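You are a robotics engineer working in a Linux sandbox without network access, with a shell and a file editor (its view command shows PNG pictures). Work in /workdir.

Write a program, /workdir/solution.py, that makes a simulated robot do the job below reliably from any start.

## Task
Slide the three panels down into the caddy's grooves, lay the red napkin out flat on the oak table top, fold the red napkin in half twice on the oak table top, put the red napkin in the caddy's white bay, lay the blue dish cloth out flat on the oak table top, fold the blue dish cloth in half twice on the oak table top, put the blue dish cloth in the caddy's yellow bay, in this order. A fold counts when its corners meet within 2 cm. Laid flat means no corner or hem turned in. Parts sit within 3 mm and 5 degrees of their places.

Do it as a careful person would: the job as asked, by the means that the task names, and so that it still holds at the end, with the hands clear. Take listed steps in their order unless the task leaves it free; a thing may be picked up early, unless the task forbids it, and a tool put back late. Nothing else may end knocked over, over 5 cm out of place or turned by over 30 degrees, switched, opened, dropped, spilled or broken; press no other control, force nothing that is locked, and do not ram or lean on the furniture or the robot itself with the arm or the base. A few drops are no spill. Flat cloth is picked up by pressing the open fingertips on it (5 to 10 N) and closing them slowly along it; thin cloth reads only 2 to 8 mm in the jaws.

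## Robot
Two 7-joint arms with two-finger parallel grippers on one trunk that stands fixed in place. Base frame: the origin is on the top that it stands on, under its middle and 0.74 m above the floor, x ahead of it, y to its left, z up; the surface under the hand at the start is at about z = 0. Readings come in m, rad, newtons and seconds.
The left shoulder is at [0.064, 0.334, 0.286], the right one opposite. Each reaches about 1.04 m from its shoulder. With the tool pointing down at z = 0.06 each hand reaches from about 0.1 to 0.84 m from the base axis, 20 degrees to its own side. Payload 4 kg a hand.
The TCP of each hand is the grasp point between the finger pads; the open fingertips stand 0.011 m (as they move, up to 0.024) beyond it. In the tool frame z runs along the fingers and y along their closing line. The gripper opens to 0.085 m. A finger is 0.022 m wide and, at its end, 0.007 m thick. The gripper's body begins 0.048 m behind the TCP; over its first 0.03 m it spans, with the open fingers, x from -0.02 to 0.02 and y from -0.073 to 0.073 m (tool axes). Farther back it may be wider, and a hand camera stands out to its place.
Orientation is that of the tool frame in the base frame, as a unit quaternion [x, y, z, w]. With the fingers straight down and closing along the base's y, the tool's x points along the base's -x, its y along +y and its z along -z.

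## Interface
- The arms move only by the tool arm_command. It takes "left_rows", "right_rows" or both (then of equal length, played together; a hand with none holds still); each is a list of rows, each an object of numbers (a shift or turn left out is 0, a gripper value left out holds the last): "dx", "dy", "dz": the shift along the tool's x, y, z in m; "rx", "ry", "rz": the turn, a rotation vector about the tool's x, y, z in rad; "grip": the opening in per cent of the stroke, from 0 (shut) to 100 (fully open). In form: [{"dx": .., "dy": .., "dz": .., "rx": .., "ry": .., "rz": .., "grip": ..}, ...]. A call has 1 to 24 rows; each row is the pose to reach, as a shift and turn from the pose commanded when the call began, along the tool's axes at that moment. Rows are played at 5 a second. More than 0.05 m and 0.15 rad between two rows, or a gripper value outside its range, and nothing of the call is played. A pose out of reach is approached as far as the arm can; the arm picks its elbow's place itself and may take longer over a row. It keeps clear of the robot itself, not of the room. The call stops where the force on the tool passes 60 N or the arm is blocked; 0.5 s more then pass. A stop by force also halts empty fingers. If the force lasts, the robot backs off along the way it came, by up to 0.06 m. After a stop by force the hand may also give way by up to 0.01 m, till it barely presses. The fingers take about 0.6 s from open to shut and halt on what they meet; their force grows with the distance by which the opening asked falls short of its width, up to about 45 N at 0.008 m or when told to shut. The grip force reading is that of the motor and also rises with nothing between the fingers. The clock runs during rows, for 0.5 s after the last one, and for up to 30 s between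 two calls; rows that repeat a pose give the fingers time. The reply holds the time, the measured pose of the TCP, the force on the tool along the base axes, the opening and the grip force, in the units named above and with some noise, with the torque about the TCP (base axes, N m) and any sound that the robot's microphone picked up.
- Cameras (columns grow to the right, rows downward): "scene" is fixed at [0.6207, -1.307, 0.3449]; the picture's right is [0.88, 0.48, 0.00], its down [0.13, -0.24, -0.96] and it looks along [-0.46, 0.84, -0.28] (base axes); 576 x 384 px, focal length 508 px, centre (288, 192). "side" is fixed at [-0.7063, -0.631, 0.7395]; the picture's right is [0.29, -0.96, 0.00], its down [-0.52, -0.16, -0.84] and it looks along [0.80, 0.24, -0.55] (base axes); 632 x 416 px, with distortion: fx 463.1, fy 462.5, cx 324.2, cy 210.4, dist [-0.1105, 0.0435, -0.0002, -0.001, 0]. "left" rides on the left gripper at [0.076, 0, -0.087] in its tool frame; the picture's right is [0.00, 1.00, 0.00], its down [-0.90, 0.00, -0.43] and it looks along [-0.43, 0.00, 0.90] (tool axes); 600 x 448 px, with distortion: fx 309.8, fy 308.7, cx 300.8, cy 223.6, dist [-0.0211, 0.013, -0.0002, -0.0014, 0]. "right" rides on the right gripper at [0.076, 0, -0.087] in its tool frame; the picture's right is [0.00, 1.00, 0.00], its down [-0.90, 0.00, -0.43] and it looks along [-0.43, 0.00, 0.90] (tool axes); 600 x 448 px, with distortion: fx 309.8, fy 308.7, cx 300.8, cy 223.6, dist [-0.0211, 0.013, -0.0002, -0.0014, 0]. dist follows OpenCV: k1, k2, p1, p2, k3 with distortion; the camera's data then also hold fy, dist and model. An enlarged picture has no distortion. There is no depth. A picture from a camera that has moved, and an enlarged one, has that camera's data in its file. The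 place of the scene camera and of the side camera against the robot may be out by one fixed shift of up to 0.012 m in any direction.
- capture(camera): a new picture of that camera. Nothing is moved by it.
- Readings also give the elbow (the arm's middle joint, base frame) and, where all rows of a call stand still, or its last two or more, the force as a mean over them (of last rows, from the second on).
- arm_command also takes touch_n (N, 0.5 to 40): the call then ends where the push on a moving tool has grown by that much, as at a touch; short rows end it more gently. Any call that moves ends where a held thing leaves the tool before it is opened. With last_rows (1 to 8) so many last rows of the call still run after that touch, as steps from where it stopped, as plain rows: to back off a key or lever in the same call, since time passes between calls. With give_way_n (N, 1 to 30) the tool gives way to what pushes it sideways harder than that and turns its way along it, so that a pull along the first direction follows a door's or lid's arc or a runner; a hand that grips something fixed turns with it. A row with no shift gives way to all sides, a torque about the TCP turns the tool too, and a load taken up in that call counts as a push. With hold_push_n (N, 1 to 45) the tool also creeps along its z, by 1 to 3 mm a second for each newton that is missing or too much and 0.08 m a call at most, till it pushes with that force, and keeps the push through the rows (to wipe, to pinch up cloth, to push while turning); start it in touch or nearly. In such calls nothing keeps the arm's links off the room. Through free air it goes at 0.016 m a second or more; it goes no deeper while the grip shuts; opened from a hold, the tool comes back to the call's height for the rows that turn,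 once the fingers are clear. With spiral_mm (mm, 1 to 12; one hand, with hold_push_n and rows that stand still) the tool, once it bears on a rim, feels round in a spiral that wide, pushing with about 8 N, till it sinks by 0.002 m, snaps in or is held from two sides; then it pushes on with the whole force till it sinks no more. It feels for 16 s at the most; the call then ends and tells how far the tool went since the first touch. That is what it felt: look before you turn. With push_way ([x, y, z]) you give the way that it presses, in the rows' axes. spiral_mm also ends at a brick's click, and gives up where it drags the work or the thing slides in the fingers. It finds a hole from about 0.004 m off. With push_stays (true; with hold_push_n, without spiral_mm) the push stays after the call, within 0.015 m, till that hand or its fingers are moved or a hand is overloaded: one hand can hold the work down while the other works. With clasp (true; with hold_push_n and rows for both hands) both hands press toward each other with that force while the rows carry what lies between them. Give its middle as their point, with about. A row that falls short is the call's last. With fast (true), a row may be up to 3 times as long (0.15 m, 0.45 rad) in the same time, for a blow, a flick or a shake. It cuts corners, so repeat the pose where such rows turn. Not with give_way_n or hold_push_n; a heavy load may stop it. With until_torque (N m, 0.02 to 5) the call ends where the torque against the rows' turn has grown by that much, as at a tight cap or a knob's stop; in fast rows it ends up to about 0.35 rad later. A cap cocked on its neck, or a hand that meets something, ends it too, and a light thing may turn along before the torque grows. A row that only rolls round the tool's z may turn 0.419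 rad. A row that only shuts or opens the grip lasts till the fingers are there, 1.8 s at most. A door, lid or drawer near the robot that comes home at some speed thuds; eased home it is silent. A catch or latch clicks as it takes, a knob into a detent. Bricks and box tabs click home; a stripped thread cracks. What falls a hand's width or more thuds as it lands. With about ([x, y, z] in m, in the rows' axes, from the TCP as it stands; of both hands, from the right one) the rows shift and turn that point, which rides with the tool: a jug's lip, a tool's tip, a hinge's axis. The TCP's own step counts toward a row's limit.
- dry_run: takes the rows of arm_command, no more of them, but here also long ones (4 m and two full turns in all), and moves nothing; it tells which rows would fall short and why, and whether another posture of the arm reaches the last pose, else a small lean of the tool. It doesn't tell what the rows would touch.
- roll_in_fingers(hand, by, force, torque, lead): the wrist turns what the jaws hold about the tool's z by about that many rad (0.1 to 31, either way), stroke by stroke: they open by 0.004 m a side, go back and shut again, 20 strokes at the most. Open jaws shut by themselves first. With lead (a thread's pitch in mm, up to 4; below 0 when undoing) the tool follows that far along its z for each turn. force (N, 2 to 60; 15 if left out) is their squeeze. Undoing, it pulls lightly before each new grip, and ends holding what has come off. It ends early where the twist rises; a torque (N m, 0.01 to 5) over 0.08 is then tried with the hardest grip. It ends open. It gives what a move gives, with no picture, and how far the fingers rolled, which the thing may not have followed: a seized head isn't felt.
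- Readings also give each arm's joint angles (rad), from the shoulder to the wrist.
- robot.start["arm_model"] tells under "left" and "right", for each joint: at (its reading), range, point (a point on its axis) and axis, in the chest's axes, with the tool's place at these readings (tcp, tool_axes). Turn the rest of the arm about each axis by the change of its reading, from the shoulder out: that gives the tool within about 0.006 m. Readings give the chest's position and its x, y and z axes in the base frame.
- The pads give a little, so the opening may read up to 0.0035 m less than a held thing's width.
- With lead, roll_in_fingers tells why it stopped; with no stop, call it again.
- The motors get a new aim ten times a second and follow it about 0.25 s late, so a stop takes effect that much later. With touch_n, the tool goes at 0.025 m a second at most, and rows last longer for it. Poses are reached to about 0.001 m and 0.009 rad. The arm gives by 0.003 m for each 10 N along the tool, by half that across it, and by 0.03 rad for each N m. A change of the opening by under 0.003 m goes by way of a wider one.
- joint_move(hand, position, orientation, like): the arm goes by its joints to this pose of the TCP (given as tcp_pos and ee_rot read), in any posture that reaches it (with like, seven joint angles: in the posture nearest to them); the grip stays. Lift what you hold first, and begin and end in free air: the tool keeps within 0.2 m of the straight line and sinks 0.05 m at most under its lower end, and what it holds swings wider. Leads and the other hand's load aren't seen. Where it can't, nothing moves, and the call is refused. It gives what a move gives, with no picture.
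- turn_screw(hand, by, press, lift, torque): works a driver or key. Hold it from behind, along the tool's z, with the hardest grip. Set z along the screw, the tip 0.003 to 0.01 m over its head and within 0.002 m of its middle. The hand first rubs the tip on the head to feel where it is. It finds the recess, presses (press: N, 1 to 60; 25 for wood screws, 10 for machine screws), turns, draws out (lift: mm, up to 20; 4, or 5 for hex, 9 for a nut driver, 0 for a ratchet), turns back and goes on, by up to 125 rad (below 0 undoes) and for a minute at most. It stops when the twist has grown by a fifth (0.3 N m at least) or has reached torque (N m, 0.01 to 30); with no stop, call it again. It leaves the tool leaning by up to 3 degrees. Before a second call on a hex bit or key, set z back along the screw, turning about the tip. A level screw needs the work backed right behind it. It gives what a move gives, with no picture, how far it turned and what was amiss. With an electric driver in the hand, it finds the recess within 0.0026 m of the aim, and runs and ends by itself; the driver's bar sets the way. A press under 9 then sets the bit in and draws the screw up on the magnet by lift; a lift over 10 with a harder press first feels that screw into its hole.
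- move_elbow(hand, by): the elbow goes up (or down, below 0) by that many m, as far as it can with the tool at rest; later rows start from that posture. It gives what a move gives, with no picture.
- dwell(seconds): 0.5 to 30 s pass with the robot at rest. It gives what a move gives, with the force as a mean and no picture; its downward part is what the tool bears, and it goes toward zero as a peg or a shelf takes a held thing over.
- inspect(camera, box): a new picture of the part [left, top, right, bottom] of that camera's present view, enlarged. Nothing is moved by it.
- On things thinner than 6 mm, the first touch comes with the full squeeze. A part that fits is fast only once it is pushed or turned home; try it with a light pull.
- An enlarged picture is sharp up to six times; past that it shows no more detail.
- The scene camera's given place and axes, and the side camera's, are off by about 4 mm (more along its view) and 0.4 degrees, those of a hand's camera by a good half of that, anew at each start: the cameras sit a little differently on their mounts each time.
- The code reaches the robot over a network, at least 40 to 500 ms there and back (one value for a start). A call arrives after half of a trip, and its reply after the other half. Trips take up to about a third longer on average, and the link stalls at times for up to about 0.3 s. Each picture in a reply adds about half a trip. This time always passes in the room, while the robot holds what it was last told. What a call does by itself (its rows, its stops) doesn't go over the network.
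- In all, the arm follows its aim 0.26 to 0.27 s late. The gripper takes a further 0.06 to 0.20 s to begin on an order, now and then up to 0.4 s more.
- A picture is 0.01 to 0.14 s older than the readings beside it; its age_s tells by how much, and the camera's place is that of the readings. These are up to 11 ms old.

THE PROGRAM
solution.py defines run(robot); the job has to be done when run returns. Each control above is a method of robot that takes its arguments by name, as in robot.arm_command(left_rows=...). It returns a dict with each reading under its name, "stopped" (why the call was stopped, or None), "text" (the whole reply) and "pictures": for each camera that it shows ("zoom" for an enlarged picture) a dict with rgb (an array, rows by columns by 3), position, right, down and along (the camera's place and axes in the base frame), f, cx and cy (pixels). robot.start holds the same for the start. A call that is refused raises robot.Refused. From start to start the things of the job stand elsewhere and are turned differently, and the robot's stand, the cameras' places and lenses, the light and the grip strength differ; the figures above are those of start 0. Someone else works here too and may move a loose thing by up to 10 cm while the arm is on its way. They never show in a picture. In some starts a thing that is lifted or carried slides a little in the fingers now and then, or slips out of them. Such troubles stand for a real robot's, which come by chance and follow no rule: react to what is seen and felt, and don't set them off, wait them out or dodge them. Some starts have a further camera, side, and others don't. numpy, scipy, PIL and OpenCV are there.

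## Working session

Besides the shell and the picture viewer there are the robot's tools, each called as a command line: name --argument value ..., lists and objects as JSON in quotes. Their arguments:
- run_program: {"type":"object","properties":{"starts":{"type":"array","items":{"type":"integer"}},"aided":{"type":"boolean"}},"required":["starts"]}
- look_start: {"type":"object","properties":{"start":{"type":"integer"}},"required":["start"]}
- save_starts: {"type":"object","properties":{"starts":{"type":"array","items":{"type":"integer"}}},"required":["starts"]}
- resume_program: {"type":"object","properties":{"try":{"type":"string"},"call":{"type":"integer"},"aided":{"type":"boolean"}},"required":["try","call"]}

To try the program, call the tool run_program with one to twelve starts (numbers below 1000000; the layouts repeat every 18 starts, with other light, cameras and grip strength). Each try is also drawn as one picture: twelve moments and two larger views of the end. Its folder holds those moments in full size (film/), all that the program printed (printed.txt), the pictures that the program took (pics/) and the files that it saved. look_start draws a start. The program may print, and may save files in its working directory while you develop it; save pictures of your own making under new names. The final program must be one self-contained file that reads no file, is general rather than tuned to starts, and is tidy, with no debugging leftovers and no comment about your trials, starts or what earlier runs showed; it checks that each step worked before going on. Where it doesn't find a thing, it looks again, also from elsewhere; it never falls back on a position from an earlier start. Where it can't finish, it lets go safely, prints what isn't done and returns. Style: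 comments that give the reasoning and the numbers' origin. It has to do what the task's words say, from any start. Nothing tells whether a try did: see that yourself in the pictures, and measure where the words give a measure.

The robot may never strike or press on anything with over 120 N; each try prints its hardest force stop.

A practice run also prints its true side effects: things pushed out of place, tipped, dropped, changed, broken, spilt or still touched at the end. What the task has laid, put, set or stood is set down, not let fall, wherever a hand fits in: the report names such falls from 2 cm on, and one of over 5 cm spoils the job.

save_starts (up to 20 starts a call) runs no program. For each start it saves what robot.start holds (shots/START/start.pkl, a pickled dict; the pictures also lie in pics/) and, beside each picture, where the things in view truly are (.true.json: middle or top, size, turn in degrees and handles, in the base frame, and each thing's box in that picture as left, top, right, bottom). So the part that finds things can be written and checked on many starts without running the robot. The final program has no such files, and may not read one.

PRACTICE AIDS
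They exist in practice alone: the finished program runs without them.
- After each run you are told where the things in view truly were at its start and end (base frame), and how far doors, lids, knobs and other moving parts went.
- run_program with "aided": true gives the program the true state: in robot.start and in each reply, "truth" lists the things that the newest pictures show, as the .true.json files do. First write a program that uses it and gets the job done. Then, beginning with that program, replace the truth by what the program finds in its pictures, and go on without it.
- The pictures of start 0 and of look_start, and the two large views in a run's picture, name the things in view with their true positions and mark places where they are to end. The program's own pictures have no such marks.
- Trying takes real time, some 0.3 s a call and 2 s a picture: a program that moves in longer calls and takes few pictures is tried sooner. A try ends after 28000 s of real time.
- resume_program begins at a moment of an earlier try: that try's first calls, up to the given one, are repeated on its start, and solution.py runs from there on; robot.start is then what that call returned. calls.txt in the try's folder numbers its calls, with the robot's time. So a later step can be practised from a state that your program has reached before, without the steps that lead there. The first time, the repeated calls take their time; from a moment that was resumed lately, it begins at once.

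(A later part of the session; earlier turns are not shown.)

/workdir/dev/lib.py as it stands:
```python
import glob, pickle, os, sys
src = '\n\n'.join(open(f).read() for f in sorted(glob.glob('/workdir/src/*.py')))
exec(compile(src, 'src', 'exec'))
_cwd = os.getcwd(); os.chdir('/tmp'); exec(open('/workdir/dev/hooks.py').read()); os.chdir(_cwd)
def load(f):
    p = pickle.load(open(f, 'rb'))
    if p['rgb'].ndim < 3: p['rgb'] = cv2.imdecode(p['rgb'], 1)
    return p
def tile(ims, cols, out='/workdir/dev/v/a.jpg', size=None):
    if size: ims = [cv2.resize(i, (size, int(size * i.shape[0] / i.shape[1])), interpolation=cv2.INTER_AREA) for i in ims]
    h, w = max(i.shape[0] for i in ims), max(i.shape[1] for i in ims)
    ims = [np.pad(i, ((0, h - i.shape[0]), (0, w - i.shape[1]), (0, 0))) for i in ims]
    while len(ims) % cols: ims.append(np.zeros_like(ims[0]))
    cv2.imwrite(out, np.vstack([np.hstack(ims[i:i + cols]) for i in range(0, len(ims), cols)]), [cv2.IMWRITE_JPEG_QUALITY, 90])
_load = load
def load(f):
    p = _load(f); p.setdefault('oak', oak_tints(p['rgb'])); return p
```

run_program --starts '[0,1,2,3,4,5,6,7,16,17]' --aided true

```text
start 0: the program ran to its end; ended at 287 s after 138 calls; force stops 0; side effects: none; picture: runs/016_start0/film.png
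truly, at the start (base frame, m): linen caddy middle [0.188, -0.547, 0.02], turned -83.0 degrees; caddy panel middle [0.091, -0.759, 0.043], turned -19.0 degrees; caddy panel middle [0.076, -0.802, 0.043], turned -19.0 degrees; caddy panel middle [0.061, -0.846, 0.043], turned -19.0 degrees; red napkin middle [0.369, 0.272, 0.014]; oak table top top [0.33, -0.28, 0.0], turned 90.0 degrees; caddy's white bay top [0.091, -0.56, 0.008], turned -83.0 degrees; blue dish cloth middle [0.403, -0.829, 0.019]; caddy's yellow bay top [0.285, -0.535, 0.008], turned -83.0 degrees
truly, at the end (base frame, m): linen caddy middle [0.188, -0.547, 0.02], turned -83.0 degrees; caddy panel middle [0.459, 0.087, 0.005], turned 161.0 degrees; caddy panel middle [0.37, -0.099, 0.005], turned -150.0 degrees; caddy panel middle [0.06, -0.842, 0.043], turned -25.0 degrees; red napkin middle [0.369, 0.272, 0.014]; oak table top top [0.33, -0.28, 0.0], turned 90.0 degrees; caddy's white bay top [0.091, -0.56, 0.008], turned -83.0 degrees; blue dish cloth middle [0.403, -0.829, 0.019]; caddy's yellow bay top [0.285, -0.535, 0.008], turned -83.0 degrees
GIVEUP 0 of the panels are in their grooves
filled 0

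start 1: the program ran to its end; ended at 318 s after 141 calls; force stops 0; side effects: none; picture: runs/016_start1/film.png
truly, at the start (base frame, m): linen caddy middle [0.19, -0.547, 0.02], turned -84.0 degrees; caddy panel middle [0.091, -0.776, 0.043], turned 9.0 degrees; caddy panel middle [0.098, -0.821, 0.043], turned 9.0 degrees; caddy panel middle [0.105, -0.867, 0.043], turned 9.0 degrees; red napkin middle [0.362, 0.302, 0.015]; oak table top top [0.33, -0.28, 0.0], turned 90.0 degrees; caddy's white bay top [0.093, -0.557, 0.008], turned -84.0 degrees; blue dish cloth middle [0.375, -0.843, 0.019]; caddy's yellow bay top [0.287, -0.537, 0.008], turned -84.0 degrees
truly, at the end (base frame, m): linen caddy middle [0.19, -0.547, 0.02], turned -84.0 degrees; caddy panel middle [0.144, -0.493, 0.036], turned -59.0 degrees; caddy panel middle [0.098, -0.821, 0.043], turned 9.0 degrees; caddy panel middle [0.105, -0.866, 0.043], turned 9.0 degrees; red napkin middle [0.362, 0.302, 0.015]; oak table top top [0.33, -0.28, 0.0], turned 90.0 degrees; caddy's white bay top [0.093, -0.557, 0.008], turned -84.0 degrees; blue dish cloth middle [0.375, -0.843, 0.019]; caddy's yellow bay top [0.287, -0.537, 0.008], turned -84.0 degrees
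GIVEUP 0 of the panels are in their grooves
filled 0

start 2: the program ran to its end; ended at 425 s after 262 calls; force stops 0; side effects: none; picture: runs/016_start2/film.png
truly, at the start (base frame, m): linen caddy middle [0.203, -0.557, 0.02], turned -81.0 degrees; caddy panel middle [0.105, -0.768, 0.043], turned -2.0 degrees; caddy panel middle [0.104, -0.814, 0.043], turned -2.0 degrees; caddy panel middle [0.102, -0.86, 0.043], turned -2.0 degrees; red napkin middle [0.389, 0.311, 0.014]; oak table top top [0.33, -0.28, 0.0], turned 90.0 degrees; caddy's white bay top [0.106, -0.572, 0.008], turned -81.0 degrees; blue dish cloth middle [0.337, -0.821, 0.017]; caddy's yellow bay top [0.299, -0.543, 0.008], turned -81.0 degrees; slotted stand middle [0.104, -0.814, 0.012], turned -92.0 degrees
truly, at the end (base frame, m): linen caddy middle [0.201, -0.573, 0.02], turned -79.0 degrees; caddy panel middle [0.086, -0.734, 0.024], turned 9.0 degrees; caddy panel middle [0.104, -0.812, 0.043], turned -2.0 degrees; caddy panel middle [0.102, -0.858, 0.043], turned -2.0 degrees; red napkin middle [0.389, 0.311, 0.014]; oak table top top [0.33, -0.28, 0.0], turned 90.0 degrees; caddy's white bay top [0.105, -0.591, 0.008], turned -79.0 degrees; blue dish cloth middle [0.337, -0.821, 0.017]; caddy's yellow bay top [0.296, -0.556, 0.008], turned -79.0 degrees; slotted stand middle [0.104, -0.812, 0.012], turned -92.0 degrees
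GIVEUP 0 of the panels are in their grooves
filled 0

start 3: the program ran to its end; ended at 483 s after 290 calls; force stops 0; side effects: none; picture: runs/016_start3/film.png
truly, at the start (base frame, m): linen caddy middle [0.165, -0.546, 0.02], turned -90.0 degrees; caddy panel middle [0.071, -0.73, 0.043], turned 18.0 degrees; caddy panel middle [0.085, -0.774, 0.043], turned 18.0 degrees; caddy panel middle [0.099, -0.818, 0.043], turned 18.0 degrees; red napkin middle [0.329, 0.259, 0.014]; oak table top top [0.33, -0.23, 0.0], turned 90.0 degrees; caddy's white bay top [0.068, -0.547, 0.008], turned -90.0 degrees; blue dish cloth middle [0.364, -0.823, 0.017]; caddy's yellow bay top [0.263, -0.546, 0.008], turned -90.0 degrees
truly, at the end (base frame, m): linen caddy middle [0.165, -0.546, 0.02], turned -90.0 degrees; caddy panel middle [0.051, -0.68, 0.029], turned 11.0 degrees; caddy panel middle [0.088, -0.773, 0.043], turned 18.0 degrees; caddy panel middle [0.099, -0.817, 0.043], turned 18.0 degrees; red napkin middle [0.329, 0.259, 0.014]; oak table top top [0.33, -0.23, 0.0], turned 90.0 degrees; caddy's white bay top [0.068, -0.547, 0.008], turned -90.0 degrees; blue dish cloth middle [0.364, -0.823, 0.017]; caddy's yellow bay top [0.263, -0.546, 0.008], turned -90.0 degrees; slotted stand middle [0.085, -0.773, 0.012], turned -72.0 degrees
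GIVEUP 0 of the panels are in their grooves
filled 0

start 4: the program ran to its end; ended at 295 s after 147 calls; force stops 0; side effects: none; picture: runs/016_start4/film.png
truly, at the start (base frame, m): linen caddy middle [0.175, -0.536, 0.02], turned -83.0 degrees; caddy panel middle [0.088, -0.745, 0.043], turned -21.0 degrees; caddy panel middle [0.071, -0.788, 0.043], turned -21.0 degrees; caddy panel middle [0.054, -0.831, 0.043], turned -21.0 degrees; red napkin middle [0.37, 0.282, 0.018]; oak table top top [0.33, -0.28, 0.0], turned 90.0 degrees; caddy's white bay top [0.078, -0.548, 0.008], turned -83.0 degrees; blue dish cloth middle [0.343, -0.813, 0.019]; caddy's yellow bay top [0.272, -0.523, 0.008], turned -83.0 degrees
truly, at the end (base frame, m): linen caddy middle [0.174, -0.538, 0.02], turned -83.0 degrees; caddy panel middle [-0.02, -0.563, 0.041], turned -83.0 degrees; caddy panel middle [0.17, -0.537, 0.057], turned -85.0 degrees; caddy panel middle [0.054, -0.831, 0.043], turned -21.0 degrees; red napkin middle [0.37, 0.282, 0.018]; oak table top top [0.33, -0.28, 0.0], turned 90.0 degrees; caddy's white bay top [0.077, -0.55, 0.008], turned -83.0 degrees; blue dish cloth middle [0.343, -0.813, 0.019]; caddy's yellow bay top [0.27, -0.525, 0.008], turned -83.0 degrees
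GIVEUP 1 of the panels are in their grooves
filled 1

start 5: the program ran to its end; ended at 328 s after 170 calls; force stops 0; side effects: none; picture: runs/016_start5/film.png
truly, at the start (base frame, m): linen caddy middle [0.187, -0.562, 0.02], turned -96.0 degrees; caddy panel middle [0.079, -0.748, 0.043], turned 7.0 degrees; caddy panel middle [0.084, -0.794, 0.043], turned 7.0 degrees; caddy panel middle [0.089, -0.84, 0.043], turned 7.0 degrees; red napkin middle [0.417, 0.29, 0.013]; oak table top top [0.33, -0.28, 0.0], turned 90.0 degrees; caddy's white bay top [0.09, -0.551, 0.008], turned -96.0 degrees; blue dish cloth middle [0.31, -0.805, 0.022]; caddy's yellow bay top [0.284, -0.573, 0.008], turned -96.0 degrees
truly, at the end (base frame, m): linen caddy middle [0.192, -0.561, 0.02], turned -97.0 degrees; caddy panel middle [-0.002, -0.539, 0.041], turned -96.0 degrees; caddy panel middle [0.192, -0.562, 0.041], turned -97.0 degrees; caddy panel middle [0.385, -0.583, 0.041], turned 83.0 degrees; red napkin middle [0.417, 0.29, 0.013]; oak table top top [0.33, -0.28, 0.0], turned 90.0 degrees; caddy's white bay top [0.095, -0.55, 0.008], turned -97.0 degrees; blue dish cloth middle [0.326, -0.79, 0.015]; caddy's yellow bay top [0.288, -0.572, 0.008], turned -97.0 degrees
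filled 3

start 6: the program ran to its end; ended at 564 s after 290 calls; force stops 0; side effects: none; picture: runs/016_start6/film.png
truly, at the start (base frame, m): linen caddy middle [0.198, -0.524, 0.02], turned -83.0 degrees; caddy panel middle [0.097, -0.75, 0.043], turned -6.0 degrees; caddy panel middle [0.092, -0.795, 0.043], turned -6.0 degrees; caddy panel middle [0.087, -0.841, 0.043], turned -6.0 degrees; red napkin middle [0.336, 0.238, 0.016]; oak table top top [0.33, -0.28, 0.0], turned 90.0 degrees; caddy's white bay top [0.102, -0.536, 0.008], turned -83.0 degrees; blue dish cloth middle [0.331, -0.828, 0.02]; caddy's yellow bay top [0.295, -0.512, 0.008], turned -83.0 degrees
truly, at the end (base frame, m): linen caddy middle [0.195, -0.524, 0.02], turned -83.0 degrees; caddy panel middle [0.082, -0.679, 0.005], turned 6.0 degrees; caddy panel middle [0.108, -0.774, 0.043], turned 6.0 degrees; caddy panel middle [0.112, -0.82, 0.043], turned 6.0 degrees; red napkin middle [0.336, 0.238, 0.016]; oak table top top [0.33, -0.28, 0.0], turned 90.0 degrees; caddy's white bay top [0.098, -0.536, 0.008], turned -83.0 degrees; blue dish cloth middle [0.331, -0.828, 0.02]; caddy's yellow bay top [0.292, -0.512, 0.008], turned -83.0 degrees; slotted stand middle [0.108, -0.774, 0.012], turned -84.0 degrees
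GIVEUP 0 of the panels are in their grooves
filled 0

start 7: the program ran to its end; ended at 244 s after 128 calls; force stops 0; side effects: none; picture: runs/016_start7/film.png
truly, at the start (base frame, m): linen caddy middle [0.2, -0.545, 0.02], turned -90.0 degrees; caddy panel middle [0.069, -0.743, 0.043], turned 7.0 degrees; caddy panel middle [0.075, -0.789, 0.043], turned 7.0 degrees; caddy panel middle [0.081, -0.834, 0.043], turned 7.0 degrees; red napkin middle [0.372, 0.271, 0.013]; oak table top top [0.33, -0.28, 0.0], turned 90.0 degrees; caddy's white bay top [0.103, -0.544, 0.008], turned -90.0 degrees; blue dish cloth middle [0.347, -0.847, 0.022]; caddy's yellow bay top [0.298, -0.545, 0.008], turned -90.0 degrees
truly, at the end (base frame, m): linen caddy middle [0.2, -0.545, 0.02], turned -90.0 degrees; caddy panel middle [0.003, -0.546, 0.057], turned -89.0 degrees; caddy panel middle [0.075, -0.789, 0.043], turned 7.0 degrees; caddy panel middle [0.081, -0.834, 0.043], turned 7.0 degrees; red napkin middle [0.372, 0.271, 0.013]; oak table top top [0.33, -0.28, 0.0], turned 90.0 degrees; caddy's white bay top [0.103, -0.544, 0.008], turned -90.0 degrees; blue dish cloth middle [0.347, -0.847, 0.022]; caddy's yellow bay top [0.298, -0.545, 0.008], turned -90.0 degrees
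GIVEUP 0 of the panels are in their grooves
filled 0

start 16: the program ran to its end; ended at 323 s after 137 calls; force stops 0; side effects: none; picture: runs/016_start16/film.png
truly, at the start (base frame, m): linen caddy middle [0.244, -0.529, 0.02], turned 94.0 degrees; caddy panel middle [0.063, -0.76, 0.043], turned -5.0 degrees; caddy panel middle [0.059, -0.805, 0.043], turned -5.0 degrees; caddy panel middle [0.055, -0.851, 0.043], turned -5.0 degrees; red napkin middle [0.365, 0.314, 0.015]; oak table top top [0.33, -0.28, 0.0], turned 90.0 degrees; caddy's white bay top [0.341, -0.522, 0.008], turned 94.0 degrees; blue dish cloth middle [0.331, -0.828, 0.02]; caddy's yellow bay top [0.147, -0.535, 0.008], turned 94.0 degrees
truly, at the end (base frame, m): linen caddy middle [0.244, -0.529, 0.02], turned 94.0 degrees; caddy panel middle [0.421, -0.12, 0.005], turned 0.0 degrees; caddy panel middle [0.059, -0.805, 0.043], turned -5.0 degrees; caddy panel middle [0.055, -0.851, 0.043], turned -5.0 degrees; red napkin middle [0.365, 0.314, 0.015]; oak table top top [0.33, -0.28, 0.0], turned 90.0 degrees; caddy's white bay top [0.341, -0.522, 0.008], turned 94.0 degrees; blue dish cloth middle [0.331, -0.828, 0.02]; caddy's yellow bay top [0.147, -0.535, 0.008], turned 94.0 degrees
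GIVEUP 0 of the panels are in their grooves
filled 0

start 17: the program ran to its end; ended at 313 s after 156 calls; force stops 0; side effects: none; picture: runs/016_start17/film.png
truly, at the start (base frame, m): linen caddy middle [0.203, -0.545, 0.02], turned 104.0 degrees; caddy panel middle [0.079, -0.748, 0.043], turned 7.0 degrees; caddy panel middle [0.085, -0.793, 0.043], turned 7.0 degrees; caddy panel middle [0.09, -0.839, 0.043], turned 7.0 degrees; red napkin middle [0.287, 0.281, 0.014]; oak table top top [0.33, -0.28, 0.0], turned 90.0 degrees; caddy's white bay top [0.298, -0.521, 0.008], turned 104.0 degrees; blue dish cloth middle [0.331, -0.828, 0.02]; caddy's yellow bay top [0.109, -0.569, 0.008], turned 104.0 degrees
truly, at the end (base frame, m): linen caddy middle [0.203, -0.545, 0.02], turned 104.0 degrees; caddy panel middle [0.015, -0.594, 0.041], turned -76.0 degrees; caddy panel middle [0.394, -0.12, 0.005], turned 0.0 degrees; caddy panel middle [0.091, -0.84, 0.043], turned 7.0 degrees; red napkin middle [0.287, 0.281, 0.014]; oak table top top [0.33, -0.28, 0.0], turned 90.0 degrees; caddy's white bay top [0.298, -0.521, 0.008], turned 104.0 degrees; blue dish cloth middle [0.331, -0.828, 0.02]; caddy's yellow bay top [0.109, -0.569, 0.008], turned 104.0 degrees
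truly, parts that move: white praline box front wall turns from 90 (shut) to 0 (open) degrees: -0 at the start, -0 to -0 on the way, -0 at the end; white praline box wall top turns from 90 (shut) to 0 (open) degrees: -0 at the start, -0 to -0 on the way, -0 at the end; white praline box inner wall turns from 90 (shut) to 0 (open) degrees: 0 at the start, 0 to 0 on the way, 0 at the end
GIVEUP 1 of the panels are in their grooves
filled 1
```

```bash
cd /workdir && for s in 0 1 7 16; do echo == $s; cut -c1-230 runs/016_start$s/log.txt | head -34; done
```

```text
== 0
#13 t=28 survey [0.2, -0.8] 3 []
#19 t=39 DROP f=0.18
#20 t=42 TROUBLE dropped
#20 t=42 grip force 0.0 real=60 l [0.38, 0.38, 0.3] w0.0854 F[-0.1, 0.2, -0.2] | r [0.073, -0.724, 0.17] w0.0200 F[0.1, 0.2, 0.2]
#26 t=50 survey [0.067, -0.825] 2 [116.8]
#35 t=60 FALLEN [0.058, -0.753, 0.029] normal [-0.02 -0.05  1.  ] up [-0.43 -0.9  -0.05] share 0.99 cost (np.float64(13.5), 0.065, 0.034) true ([0.059, -0.753, 0.029], 90)
#38 t=77 rescue grip real=117 l [0.38, 0.38, 0.3] w0.0854 F[-0.1, -0.1, -0.3] | r [0.089, -0.769, 0.043] w0.0739 F[-0.4, -0.2, -1.1]
#45 t=98 handed real=156 l [0.473, -0.022, 0.209] w0.0002 F[0.0, 0.2, 0.4] | r [0.42, -0.03, 0.148] w0.0739 F[-0.1, -0.1, -1.6]
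#45 t=98 TROUBLE the left hand missed the panel
#45 t=98 grip force 44.3 real=156 l [0.473, -0.022, 0.209] w0.0002 F[0.0, 0.2, 0.4] | r [0.42, -0.03, 0.148] w0.0739 F[-0.1, -0.1, -1.6]
#47 t=104 ['heard: thud']
#47 t=104 TROUBLE a hand fell short
#47 t=104 grip force 0.1 real=165 l [0.375, 0.38, 0.284] w0.0853 F[-0.1, 0.1, 0.0] | r [0.424, -0.117, 0.142] w0.0495 F[0.2, 0.4, -0.1]
#53 t=113 survey [0.068, -0.824] 1 []
#54 t=119 ['right hand out of reach, approached as far as the arm can: row 17 (row 17: joint 6 at its end (1 is at the shoulder); short by 0.008 m and 0.0 rad)']
#54 t=119 TROUBLE a hand fell short
#54 t=119 grip force 0.1 real=190 l [0.38, 0.38, 0.3] w0.0853 F[-0.6, -0.3, 0.4] | r [0.4, -0.118, 0.494] w0.0851 F[0.1, -0.5, -0.2]
#60 t=127 survey [0.059, -0.842] 1 []
#61 t=132 ['right hand out of reach, approached as far as the arm can: row 18 (row 18: joint 6 at its end (1 is at the shoulder); short by 0.04 m and 0.017 rad)']
#61 t=132 TROUBLE a hand fell short
#61 t=132 grip force 0.0 real=211 l [0.38, 0.381, 0.3] w0.0853 F[-0.1, -0.7, -0.2] | r [0.382, -0.096, 0.493] w0.0851 F[-0.4, -0.7, 0.0]
#67 t=143 survey [0.059, -0.842] 1 []
#68 t=148 ['right hand out of reach, approached as far as the arm can: row 18 (row 18: joint 6 at its end (1 is at the shoulder); short by 0.011 m and 0.0 rad)']
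#68 t=148 TROUBLE a hand fell short
#68 t=148 grip force 0.1 real=234 l [0.38, 0.38, 0.3] w0.0853 F[0.8, -0.2, -0.4] | r [0.359, -0.086, 0.493] w0.0851 F[0.0, -0.2, 0.0]
#74 t=155 survey [0.059, -0.842] 1 []
#75 t=161 ['right hand out of reach, approached as far as the arm can: row 18 (row 18: joint 6 at its end (1 is at the shoulder); short by 0.011 m and 0.017 rad)']
#75 t=161 TROUBLE a hand fell short
#75 t=161 grip force 0.0 real=254 l [0.38, 0.381, 0.299] w0.0853 F[0.3, -0.8, -0.3] | r [0.338, -0.079, 0.496] w0.0851 F[0.3, 0.8, 0.3]
#81 t=170 survey [0.059, -0.842] 1 []
#82 t=175 ['right hand out of reach, approached as far as the arm can: row 18 (row 18: joint 6 at its end (1 is at the shoulder); short by 0.008 m and 0.0 rad)']
#82 t=175 TROUBLE a hand fell short
#82 t=175 grip force 0.0 real=276 l [0.38, 0.38, 0.3] w0.0853 F[-0.2, -0.3, -0.3] | r [0.317, -0.067, 0.492] w0.0851 F[-0.3, 0.0, -0.7]
#88 t=183 survey [0.059, -0.842] 1 []
== 1
#13 t=28 survey [0.2, -0.8] 3 []
#19 t=40 DROP f=1.13
#20 t=45 TROUBLE dropped
#20 t=45 grip force 0.0 real=64 l [0.38, 0.38, 0.3] w0.0852 F[0.2, 0.0, -0.0] | r [-0.004, -0.565, 0.13] w0.0201 F[0.1, 0.1, -0.1]
#26 t=53 survey [0.101, -0.844] 2 []
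#29 t=56 survey [-0.004, -0.565] 2 [84.1, 4.3]
#38 t=65 FALLEN [0.039, -0.583, 0.039] normal [-0.31 -0.24 -0.92] up [ 0.95 -0.01 -0.32] share 1.14 cost (np.float64(-0.81), 0.065, None) true ([0.037, -0.584, 0.031], 93)
#41 t=76 rescue grip real=116 l [0.38, 0.38, 0.3] w0.0852 F[-0.1, -0.0, -0.1] | r [0.041, -0.589, 0.045] w0.0645 F[0.4, 0.3, 0.2]
#43 t=80 ['heard: thud', 'stopped in row 9 (right hand): the held thing left the tool; the commanded pose is now the measured one']
#49 t=97 survey [0.101, -0.842] 2 []
#50 t=105 ['right hand out of reach, approached as far as the arm can: row 17 (row 17: joint 6 at its end (1 is at the shoulder); short by 0.009 m and 0.017 rad)']
#50 t=105 TROUBLE a hand fell short
#50 t=105 grip force 0.1 real=154 l [0.38, 0.38, 0.3] w0.0852 F[0.6, 0.0, -0.1] | r [0.398, -0.118, 0.496] w0.0852 F[0.4, 0.6, 0.5]
#56 t=115 survey [0.101, -0.842] 2 []
#57 t=122 ['right hand out of reach, approached as far as the arm can: row 18 (row 18: joint 6 at its end (1 is at the shoulder); short by 0.035 m and 0.017 rad)']
#57 t=122 TROUBLE a hand fell short
#57 t=122 grip force 0.0 real=178 l [0.38, 0.38, 0.3] w0.0852 F[0.2, 0.9, 0.1] | r [0.384, -0.09, 0.493] w0.0852 F[0.3, -0.1, 0.1]
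#63 t=133 survey [0.101, -0.842] 2 []
#64 t=140 ['right hand out of reach, approached as far as the arm can: row 18 (row 18: joint 6 at its end (1 is at the shoulder); short by 0.008 m and 0.0 rad)']
#64 t=140 TROUBLE a hand fell short
#64 t=140 grip force 0.0 real=201 l [0.38, 0.38, 0.3] w0.0852 F[0.2, 0.5, -0.1] | r [0.364, -0.081, 0.488] w0.0852 F[-1.0, 0.3, -0.1]
#70 t=149 survey [0.101, -0.843] 2 []
#71 t=156 ['right hand out of reach, approached as far as the arm can: row 18 (row 18: joint 6 at its end (1 is at the shoulder); short by 0.01 m and 0.0 rad)']
#71 t=156 TROUBLE a hand fell short
#71 t=156 grip force 0.1 real=223 l [0.38, 0.38, 0.299] w0.0852 F[0.5, 0.3, -0.3] | r [0.35, -0.074, 0.488] w0.0852 F[-0.5, -0.5, 0.3]
#77 t=163 survey [0.101, -0.842] 2 []
#78 t=170 ['right hand out of reach, approached as far as the arm can: row 18 (row 18: joint 6 at its end (1 is at the shoulder); short by 0.014 m and 0.017 rad)']
#78 t=170 TROUBLE a hand fell short
#78 t=170 grip force 0.1 real=243 l [0.38, 0.38, 0.299] w0.0852 F[0.7, 0.7, 0.3] | r [0.336, -0.074, 0.493] w0.0852 F[0.2, 0.0, -0.5]
#84 t=180 survey [0.101, -0.842] 2 []
#85 t=186 ['right hand out of reach, approached as far as the arm can: row 17 (row 17: joint 6 at its end (1 is at the shoulder); short by 0.009 m and 0.0 rad)']
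#85 t=186 TROUBLE a hand fell short
#85 t=186 grip force 0.0 real=266 l [0.379, 0.38, 0.3] w0.0852 F[-0.5, 0.3, 0.6] | r [0.321, -0.068, 0.49] w0.0852 F[0.7, -0.1, -0.5]
#91 t=195 survey [0.101, -0.842] 2 []
== 7
#13 t=25 survey [0.2, -0.8] 3 []
#19 t=37 DROP f=1.06
#20 t=42 TROUBLE dropped
#20 t=42 grip force 0.0 real=62 l [0.38, 0.381, 0.3] w0.0854 F[-0.2, -0.0, -0.0] | r [0.006, -0.544, 0.131] w0.0200 F[0.2, -0.0, -0.1]
#26 t=48 survey [0.078, -0.811] 2 []
#29 t=52 survey [0.006, -0.544] 2 []
#30 t=57 ['right hand out of reach, approached as far as the arm can: row 12 (row 12: joint 6 at its end (1 is at the shoulder); short by 0.009 m and 0.0 rad)']
#30 t=57 TROUBLE a hand fell short
#30 t=57 grip force 0.0 real=86 l [0.381, 0.38, 0.3] w0.0854 F[-0.6, 1.3, 0.3] | r [0.379, -0.115, 0.498] w0.0847 F[0.1, 0.2, 0.9]
#36 t=64 survey [0.076, -0.811] 2 []
#37 t=69 ['right hand out of reach, approached as far as the arm can: row 18 (row 18: joint 6 at its end (1 is at the shoulder); short by 0.043 m and 0.0 rad)']
#37 t=69 TROUBLE a hand fell short
#37 t=69 grip force 0.2 real=105 l [0.38, 0.381, 0.3] w0.0854 F[0.5, 0.1, 0.0] | r [0.366, -0.099, 0.494] w0.0847 F[0.3, 1.1, -0.2]
#43 t=77 survey [0.078, -0.811] 2 []
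#44 t=82 ['right hand out of reach, approached as far as the arm can: row 17 (row 17: joint 6 at its end (1 is at the shoulder); short by 0.007 m and 0.0 rad)']
#44 t=82 TROUBLE a hand fell short
#44 t=82 grip force 0.1 real=125 l [0.38, 0.38, 0.3] w0.0854 F[-0.6, -0.4, -0.4] | r [0.342, -0.088, 0.495] w0.0847 F[0.4, 0.0, -0.3]
#50 t=88 survey [0.078, -0.811] 2 []
#51 t=93 ['right hand out of reach, approached as far as the arm can: row 17 (row 17: joint 6 at its end (1 is at the shoulder); short by 0.008 m and 0.0 rad)']
#51 t=93 TROUBLE a hand fell short
#51 t=93 grip force 0.0 real=145 l [0.38, 0.381, 0.3] w0.0854 F[-0.3, -0.5, 0.4] | r [0.328, -0.078, 0.493] w0.0847 F[-0.6, 0.6, 0.2]
#57 t=101 survey [0.078, -0.811] 2 []
#58 t=106 ['right hand out of reach, approached as far as the arm can: row 18 (row 18: joint 6 at its end (1 is at the shoulder); short by 0.038 m and 0.0 rad)']
#58 t=106 TROUBLE a hand fell short
#58 t=106 grip force 0.0 real=168 l [0.379, 0.38, 0.299] w0.0854 F[-0.3, 0.4, -0.7] | r [0.315, -0.054, 0.489] w0.0847 F[0.2, -0.4, -0.3]
#64 t=114 survey [0.078, -0.811] 2 []
#65 t=119 ['right hand out of reach, approached as far as the arm can: row 17 (row 17: joint 6 at its end (1 is at the shoulder); short by 0.012 m and 0.017 rad)']
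#65 t=119 TROUBLE a hand fell short
#65 t=119 grip force 0.0 real=189 l [0.379, 0.379, 0.299] w0.0854 F[0.3, 0.7, 0.1] | r [0.294, -0.049, 0.492] w0.0847 F[-0.4, -0.6, -0.3]
#71 t=126 survey [0.078, -0.811] 2 []
#72 t=132 ['right hand out of reach, approached as far as the arm can: row 17 (row 17: joint 6 at its end (1 is at the shoulder); short by 0.011 m and 0.0 rad)']
#72 t=132 TROUBLE a hand fell short
#72 t=132 grip force 0.1 real=210 l [0.38, 0.38, 0.3] w0.0854 F[-0.5, -0.7, -0.9] | r [0.274, -0.045, 0.49] w0.0847 F[-0.1, 0.0, 0.5]
#78 t=141 survey [0.078, -0.811] 2 []
== 16
#13 t=30 survey [0.2, -0.8] 3 []
#19 t=43 DROP f=0.40
#20 t=46 ['heard: thud']
#20 t=46 TROUBLE dropped
#20 t=46 grip force 0.1 real=68 l [0.38, 0.38, 0.3] w0.0851 F[0.1, -0.0, 0.2] | r [0.057, -0.673, 0.17] w0.0197 F[0.2, 0.1, 0.4]
#26 t=54 survey [0.055, -0.828] 2 [108.1]
#35 t=67 FALLEN [0.049, -0.719, 0.022] normal [0.03 0.28 0.96] up [-0.41 -0.87  0.26] share 0.99 cost (np.float64(-1.07), 0.065, None) true ([0.051, -0.72, 0.022], 75)
#38 t=79 rescue grip real=116 l [0.38, 0.381, 0.301] w0.0851 F[0.4, -0.0, -0.0] | r [0.05, -0.715, 0.036] w0.0652 F[-0.1, 0.3, 0.6]
#45 t=100 survey [0.055, -0.827] 2 []
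#46 t=107 ['right hand out of reach, approached as far as the arm can: row 17 (row 17: joint 6 at its end (1 is at the shoulder); short by 0.005 m and 0.017 rad)']
#46 t=107 TROUBLE a hand fell short
#46 t=107 grip force 0.1 real=160 l [0.38, 0.38, 0.301] w0.0851 F[-1.1, 1.3, 0.4] | r [0.394, -0.115, 0.495] w0.0850 F[0.2, -0.1, 0.3]
#52 t=117 survey [0.056, -0.828] 2 []
#53 t=124 ['right hand out of reach, approached as far as the arm can: row 18 (row 18: joint 6 at its end (1 is at the shoulder); short by 0.045 m and 0.0 rad)']
#53 t=124 TROUBLE a hand fell short
#53 t=124 grip force 0.0 real=185 l [0.38, 0.38, 0.3] w0.0851 F[0.2, 0.2, -0.3] | r [0.372, -0.095, 0.494] w0.0850 F[-0.1, 0.3, 0.4]
#59 t=133 survey [0.056, -0.827] 2 []
#60 t=140 ['right hand out of reach, approached as far as the arm can: row 17 (row 17: joint 6 at its end (1 is at the shoulder); short by 0.017 m and 0.0 rad)']
#60 t=140 TROUBLE a hand fell short
#60 t=140 grip force 0.1 real=208 l [0.38, 0.38, 0.3] w0.0851 F[-0.2, 0.1, -0.4] | r [0.35, -0.091, 0.491] w0.0850 F[-1.1, 0.0, -0.1]
#66 t=151 survey [0.056, -0.828] 2 []
#67 t=158 ['right hand out of reach, approached as far as the arm can: row 18 (row 18: joint 6 at its end (1 is at the shoulder); short by 0.047 m and 0.0 rad)']
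#67 t=158 TROUBLE a hand fell short
#67 t=158 grip force 0.1 real=232 l [0.38, 0.38, 0.301] w0.0851 F[0.6, -0.2, 0.2] | r [0.332, -0.076, 0.492] w0.0850 F[0.0, 0.1, -0.1]
#73 t=168 survey [0.056, -0.827] 2 []
#74 t=175 ['right hand out of reach, approached as far as the arm can: row 18 (row 18: joint 6 at its end (1 is at the shoulder); short by 0.046 m and 0.017 rad)']
#74 t=175 TROUBLE a hand fell short
#74 t=175 grip force 0.0 real=256 l [0.38, 0.38, 0.3] w0.0851 F[0.1, -0.1, 0.2] | r [0.316, -0.063, 0.495] w0.0850 F[-1.2, 0.1, 0.6]
#80 t=185 survey [0.056, -0.827] 2 []
#81 t=192 ['right hand out of reach, approached as far as the arm can: row 18 (row 18: joint 6 at its end (1 is at the shoulder); short by 0.027 m and 0.0 rad)']
#81 t=192 TROUBLE a hand fell short
#81 t=192 grip force 0.0 real=277 l [0.38, 0.38, 0.3] w0.0851 F[0.0, 1.2, 0.6] | r [0.297, -0.072, 0.493] w0.0850 F[-0.6, -0.6, -0.3]
#87 t=201 survey [0.056, -0.828] 2 []
#88 t=208 ['right hand out of reach, approached as far as the arm can: row 18 (row 18: joint 6 at its end (1 is at the shoulder); short by 0.045 m and 0.0 rad)']
```

```bash
cd /workdir && for s in 2 3 4 5 6 17; do echo == $s; grep -v 'joint 6 at\|grip force\|fell short' runs/016_start$s/log.txt | cut -c1-200 | head -26; done
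```

```text
== 2
#13 t=26 survey [0.2, -0.8] 3 []
#19 t=38 DROP f=0.22
#20 t=40 TROUBLE dropped
#26 t=49 survey [0.103, -0.835] 2 [99.3]
#35 t=60 FALLEN [0.08, -0.723, 0.019] normal [0.   0.42 0.91] up [ 0.01 -0.91  0.42] share 0.99 cost (np.float64(8.95), 0.065, None) true ([0.081, -0.725, 0.018], 65)
#38 t=70 rescue grip real=104 l [0.38, 0.38, 0.301] w0.0852 F[0.4, 0.0, -0.2] | r [0.114, -0.702, 0.064] w0.0497 F[-0.3, 1.2, 0.0]
#38 t=70 TROUBLE the grip missed the panel
#44 t=80 survey [0.103, -0.834] 2 [82.7]
#53 t=90 FALLEN [0.086, -0.733, 0.024] normal [ 0.1  -0.61 -0.79] up [ 0.12 -0.78  0.62] share 0.99 cost (np.float64(10.96), 0.009, None) true ([0.086, -0.734, 0.024], 50)
#60 t=104 survey [0.103, -0.834] 2 [82.6]
#69 t=116 FALLEN [0.086, -0.733, 0.024] normal [ 0.1  -0.61 -0.79] up [ 0.12 -0.78  0.62] share 0.99 cost (np.float64(10.88), 0.009, None) true ([0.086, -0.734, 0.024], 50)
#76 t=131 survey [0.103, -0.834] 2 [82.9]
#85 t=143 FALLEN [0.085, -0.732, 0.024] normal [ 0.1  -0.61 -0.79] up [ 0.12 -0.78  0.62] share 0.99 cost (np.float64(10.95), 0.009, None) true ([0.086, -0.734, 0.024], 50)
#92 t=158 survey [0.102, -0.834] 2 [82.2]
#101 t=167 FALLEN [0.086, -0.733, 0.024] normal [ 0.1  -0.61 -0.79] up [ 0.12 -0.78  0.62] share 0.99 cost (np.float64(10.97), 0.009, None) true ([0.086, -0.734, 0.024], 50)
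#108 t=181 survey [0.103, -0.834] 2 [82.7]
#117 t=192 FALLEN [0.086, -0.733, 0.024] normal [ 0.1  -0.61 -0.78] up [ 0.13 -0.77  0.62] share 0.99 cost (np.float64(10.76), 0.009, None) true ([0.086, -0.734, 0.024], 50)
#124 t=208 survey [0.102, -0.834] 2 [81.8]
#133 t=218 FALLEN [0.086, -0.732, 0.024] normal [ 0.1  -0.61 -0.78] up [ 0.12 -0.77  0.62] share 0.99 cost (np.float64(10.8), 0.009, None) true ([0.086, -0.734, 0.024], 50)
#140 t=233 survey [0.103, -0.834] 2 [82.7]
#149 t=241 FALLEN [0.086, -0.733, 0.024] normal [ 0.1  -0.61 -0.79] up [ 0.12 -0.78  0.62] share 0.99 cost (np.float64(10.79), 0.009, None) true ([0.086, -0.734, 0.024], 50)
#156 t=256 survey [0.103, -0.834] 2 [82.1]
#165 t=266 FALLEN [0.086, -0.733, 0.024] normal [ 0.1  -0.61 -0.79] up [ 0.12 -0.78  0.62] share 0.99 cost (np.float64(10.95), 0.009, None) true ([0.086, -0.734, 0.024], 50)
#172 t=282 survey [0.103, -0.834] 2 [82.5]
#181 t=290 FALLEN [0.086, -0.732, 0.024] normal [ 0.1  -0.61 -0.79] up [ 0.12 -0.78  0.61] share 0.99 cost (np.float64(11.11), 0.009, None) true ([0.086, -0.734, 0.024], 50)
#188 t=305 survey [0.103, -0.834] 2 [82.8]
== 3
#13 t=26 survey [0.2, -0.8] 3 []
#19 t=38 DROP f=0.13
#20 t=41 ['heard: thud']
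#20 t=41 TROUBLE dropped
#26 t=49 survey [0.091, -0.796] 2 [90.9]
#35 t=60 FALLEN [0.051, -0.68, 0.029] normal [ 0.   -0.46  0.89] up [-0.2   0.87  0.45] share 0.99 cost (np.float64(2.78), 0.065, None) true ([0.051, -0.68, 0.03], 61)
#38 t=71 rescue grip real=107 l [0.38, 0.38, 0.299] w0.0853 F[0.2, 0.3, 0.2] | r [0.02, -0.712, 0.08] w0.0503 F[-0.2, -0.4, 0.3]
#38 t=71 TROUBLE the grip missed the panel
#44 t=80 survey [0.091, -0.795] 2 [91.3]
#53 t=88 FALLEN [0.05, -0.68, 0.029] normal [ 0.   -0.48  0.88] up [-0.2   0.86  0.47] share 0.99 cost (np.float64(3.06), 0.065, None) true ([0.051, -0.68, 0.03], 61)
#56 t=99 rescue grip real=151 l [0.381, 0.379, 0.3] w0.0853 F[0.2, 0.1, 0.2] | r [0.017, -0.716, 0.08] w0.0491 F[0.0, 0.1, -0.1]
#56 t=99 TROUBLE the grip missed the panel
#62 t=108 survey [0.091, -0.795] 2 [90.4]
#71 t=116 FALLEN [0.05, -0.68, 0.03] normal [ 0.   -0.49  0.87] up [-0.21  0.85  0.48] share 0.99 cost (np.float64(3.16), 0.065, None) true ([0.051, -0.68, 0.03], 61)
#74 t=127 rescue grip real=196 l [0.38, 0.38, 0.301] w0.0853 F[-0.1, -0.1, -0.5] | r [0.051, -0.712, 0.088] w0.0505 F[-0.1, 0.1, -0.1]
#74 t=127 TROUBLE the grip missed the panel
#80 t=136 survey [0.091, -0.795] 2 [91.4]
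#89 t=148 FALLEN [0.051, -0.68, 0.028] normal [ 0.01 -0.46  0.89] up [-0.2   0.87  0.46] share 0.99 cost (np.float64(2.88), 0.065, None) true ([0.051, -0.68, 0.03], 61)
#92 t=158 rescue grip real=247 l [0.38, 0.38, 0.3] w0.0853 F[-0.2, -0.2, -0.1] | r [0.016, -0.713, 0.081] w0.0498 F[0.2, -0.0, -0.0]
#92 t=158 TROUBLE the grip missed the panel
#98 t=168 survey [0.091, -0.795] 2 [90.9]
#107 t=179 FALLEN [0.05, -0.68, 0.028] normal [ 0.01 -0.48  0.88] up [-0.2   0.86  0.47] share 0.99 cost (np.float64(3.28), 0.065, None) true ([0.051, -0.68, 0.03], 61)
#110 t=190 rescue grip real=294 l [0.38, 0.38, 0.3] w0.0853 F[0.2, 0.0, 0.0] | r [0.017, -0.718, 0.082] w0.0502 F[-0.2, 0.2, -0.2]
#110 t=190 TROUBLE the grip missed the panel
#116 t=198 survey [0.091, -0.795] 2 [90.8]
#125 t=208 FALLEN [0.05, -0.68, 0.029] normal [ 0.01 -0.47  0.88] up [-0.2   0.86  0.46] share 0.99 cost (np.float64(3.06), 0.065, None) true ([0.051, -0.68, 0.03], 61)
== 4
#13 t=26 survey [0.2, -0.8] 3 []
#24 t=47 slide 0 z -2.7 T -0.18
#27 t=53 slide 1 z -11.0 T 0.19
#29 t=56   drawn 7.7
#32 t=59 TRUE seat along -1.4 across 0.1 dz -19.4 -83.0 0 [0.008, 0.073] ([0.174, -0.538], -83.0)
#36 t=65 seated? -1 0.7916666666666666
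#39 t=70 survey [0.06, -0.809] 2 []
#45 t=81 DROP f=1.17
#46 t=85 TROUBLE dropped
#52 t=93 survey [0.052, -0.831] 1 []
#55 t=97 survey [0.171, -0.538] 1 []
#62 t=112 survey [0.052, -0.831] 1 []
#69 t=126 survey [0.052, -0.831] 1 []
#76 t=140 survey [0.052, -0.831] 1 []
#83 t=154 survey [0.052, -0.831] 1 []
#90 t=169 survey [0.052, -0.832] 1 []
#97 t=182 survey [0.052, -0.831] 1 []
#104 t=196 survey [0.052, -0.831] 1 []
#111 t=213 survey [0.052, -0.831] 1 []
#118 t=228 survey [0.052, -0.831] 1 []
#125 t=246 survey [0.052, -0.831] 1 []
#132 t=263 survey [0.052, -0.831] 1 []
#139 t=276 survey [0.052, -0.831] 1 []
#146 t=289 survey [0.052, -0.831] 1 []
#147 t=295 END real=442
== 5
#13 t=27 survey [0.2, -0.8] 3 []
#24 t=50 slide 0 z -2.7 T -0.11
#27 t=56 slide 1 z -8.0 T 0.16
#29 t=58   drawn 1.6
#31 t=61 slide 2 z -10.3 T 0.16
#34 t=68 TRUE seat along 0.3 across -0.2 dz -19.4 -97.0 0 [0.008, 0.073] ([0.188, -0.56], -97.0)
#38 t=74 seated? -1 0.8125
#41 t=78 survey [0.087, -0.819] 2 []
#52 t=100 slide 0 z -9.2 T 0.15
#54 t=102   drawn 1.0
#56 t=105 slide 1 z -10.3 T 0.15
#59 t=111   drawn 3.2
#61 t=114 slide 2 z -17.3 T 0.01
#64 t=120 TRUE seat along 0.5 across 0.5 dz -20.5 -97.0 0 [0.008, 0.073] ([0.189, -0.562], -97.0)
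#68 t=126 seated? 0 0.7083333333333334
#71 t=131 survey [0.09, -0.843] 1 []
#77 t=142 DROP f=0.20
#78 t=145 TROUBLE dropped
#84 t=153 survey [0.148, -0.793] 1 []
#90 t=164 DROP f=0.34
#91 t=167 TROUBLE dropped
#97 t=173 survey [0.241, -0.724] 0 [108.2]
#106 t=183 FALLEN [0.253, -0.723, 0.013] normal [-0.06 -0.2  -0.98] up [ 0.43  0.88 -0.21] share 0.99 cost (np.float64(-0.4), 0.058550000000000005, None) true ([0.252, -0.721, 0.012], 100)
#109 t=200 rescue grip real=362 l [0.38, 0.379, 0.3] w0.0851 F[0.1, 0.4, 0.2] | r [0.311, -0.752, 0.031] w0.0550 F[-0.1, -0.7, 0.5]
#111 t=206 ['stopped in row 19 (right hand): the held thing left the tool; the commanded pose is now the measured one']
#117 t=219 survey [0.42, -0.12] 0 [107.5]
== 6
#13 t=28 survey [0.2, -0.8] 3 []
#19 t=40 DROP f=0.28
#20 t=43 ['heard: thud']
#20 t=43 TROUBLE dropped
#26 t=53 survey [0.09, -0.821] 2 [109.7]
#35 t=66 FALLEN [0.082, -0.696, 0.006] normal [ 0.01  0.06 -1.  ] up [0.14 0.99 0.06] share 0.98 cost (np.float64(5.28), 0.065, 0.034) true ([0.081, -0.695, 0.005], 90)
#38 t=79 rescue grip real=116 l [0.379, 0.38, 0.299] w0.0852 F[-0.2, 0.2, -0.1] | r [0.116, -0.705, 0.044] w0.0502 F[0.1, 0.0, -0.0]
#38 t=79 TROUBLE the grip missed the panel
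#44 t=90 survey [0.09, -0.822] 2 [109.4]
#53 t=102 FALLEN [0.082, -0.696, 0.007] normal [ 0.01  0.06 -1.  ] up [0.14 0.99 0.06] share 0.98 cost (np.float64(5.23), 0.065, 0.034) true ([0.081, -0.695, 0.005], 90)
#56 t=114 rescue grip real=167 l [0.38, 0.381, 0.3] w0.0852 F[0.1, -0.3, -0.0] | r [0.115, -0.704, 0.044] w0.0500 F[-0.1, -0.0, 0.1]
#56 t=114 TROUBLE the grip missed the panel
#62 t=123 survey [0.09, -0.822] 2 [109.6]
#71 t=135 FALLEN [0.082, -0.696, 0.007] normal [ 0.01  0.06 -1.  ] up [0.13 0.99 0.07] share 0.98 cost (np.float64(5.32), 0.065, 0.034) true ([0.081, -0.694, 0.005], 90)
#74 t=148 rescue grip real=216 l [0.38, 0.381, 0.299] w0.0852 F[0.1, 0.1, 0.2] | r [0.114, -0.703, 0.044] w0.0499 F[-0.3, 0.2, 0.1]
#74 t=148 TROUBLE the grip missed the panel
#80 t=158 survey [0.09, -0.822] 2 [109.8]
#89 t=170 FALLEN [0.082, -0.696, 0.006] normal [ 0.01  0.05 -1.  ] up [0.13 0.99 0.05] share 0.98 cost (np.float64(5.23), 0.065, 0.034) true ([0.081, -0.694, 0.005], 90)
#92 t=182 rescue grip real=264 l [0.38, 0.38, 0.299] w0.0852 F[0.2, -0.1, -0.3] | r [0.115, -0.702, 0.042] w0.0494 F[-0.3, -0.1, 0.2]
#92 t=182 TROUBLE the grip missed the panel
#98 t=193 survey [0.09, -0.822] 2 [109.8]
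#107 t=204 FALLEN [0.082, -0.696, 0.007] normal [ 0.01  0.05 -1.  ] up [0.13 0.99 0.06] share 0.98 cost (np.float64(5.22), 0.065, 0.034) true ([0.081, -0.694, 0.005], 90)
#110 t=217 rescue grip real=318 l [0.38, 0.38, 0.301] w0.0852 F[-0.3, -0.1, -0.3] | r [0.115, -0.703, 0.043] w0.0499 F[0.3, -0.1, -0.1]
#110 t=217 TROUBLE the grip missed the panel
#116 t=228 survey [0.091, -0.822] 2 [109.7]
#125 t=239 FALLEN [0.082, -0.696, 0.007] normal [ 0.01  0.06 -1.  ] up [0.13 0.99 0.07] share 0.98 cost (np.float64(5.26), 0.065, 0.034) true ([0.081, -0.694, 0.005], 90)
== 17
#13 t=27 survey [0.2, -0.8] 3 []
#24 t=49 slide 0 z -9.9 T 0.29
#26 t=52   drawn 4.9
#29 t=55 TRUE seat along -1.1 across -0.1 dz -19.7 -76.0 0 [0.008, 0.073] ([0.203, -0.545], 104.0)
#33 t=61 seated? 1 0.8125
#36 t=66 survey [0.087, -0.817] 2 []
#42 t=78 DROP f=0.58
#43 t=81 TROUBLE dropped
#49 t=88 survey [0.09, -0.84] 1 []
#52 t=91 survey [0.154, -0.648] 1 [54.7, 27.7]
#61 t=101 FALLEN [0.19, -0.58, 0.028] normal [ 0.02 -0.34 -0.94] up [ 0.3   0.9  -0.32] share 0.99 cost (np.float64(-0.63), 0.065, None) true ([0.19, -0.58, 0.027], 108)
#64 t=112 rescue grip real=177 l [0.38, 0.381, 0.3] w0.0854 F[0.4, -0.0, -0.0] | r [0.214, -0.583, 0.042] w0.0650 F[-0.2, 0.1, 0.3]
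#71 t=131 survey [0.09, -0.84] 1 []
#78 t=148 survey [0.09, -0.841] 1 []
#85 t=160 survey [0.091, -0.841] 1 []
#92 t=173 survey [0.09, -0.84] 1 []
#99 t=186 survey [0.091, -0.84] 1 []
#106 t=201 survey [0.091, -0.841] 1 []
#113 t=216 survey [0.09, -0.84] 1 []
#120 t=230 survey [0.091, -0.841] 1 []
#127 t=245 survey [0.091, -0.841] 1 []
#134 t=260 survey [0.09, -0.841] 1 []
#141 t=276 survey [0.091, -0.841] 1 []
#148 t=291 survey [0.09, -0.841] 1 []
#155 t=307 survey [0.09, -0.841] 1 []
#156 t=313 END real=473
```

```bash
cd /workdir && python3 - <<'EOF'
exec(open('dev/lib.py').read())
ims=[]
for s in (0,1,2,3,5,6):
    f=sorted(glob.glob(f'runs/016_start{s}/x*fallen.jpg'))[0]
    im=cv2.imread(f); print(im.shape); ims.append(im)
tile(ims,1,size=1300)
EOF
```

```text
(447, 1800, 3)
(447, 1800, 3)
(447, 1800, 3)
(447, 1800, 3)
(447, 1800, 3)
(447, 1800, 3)
```

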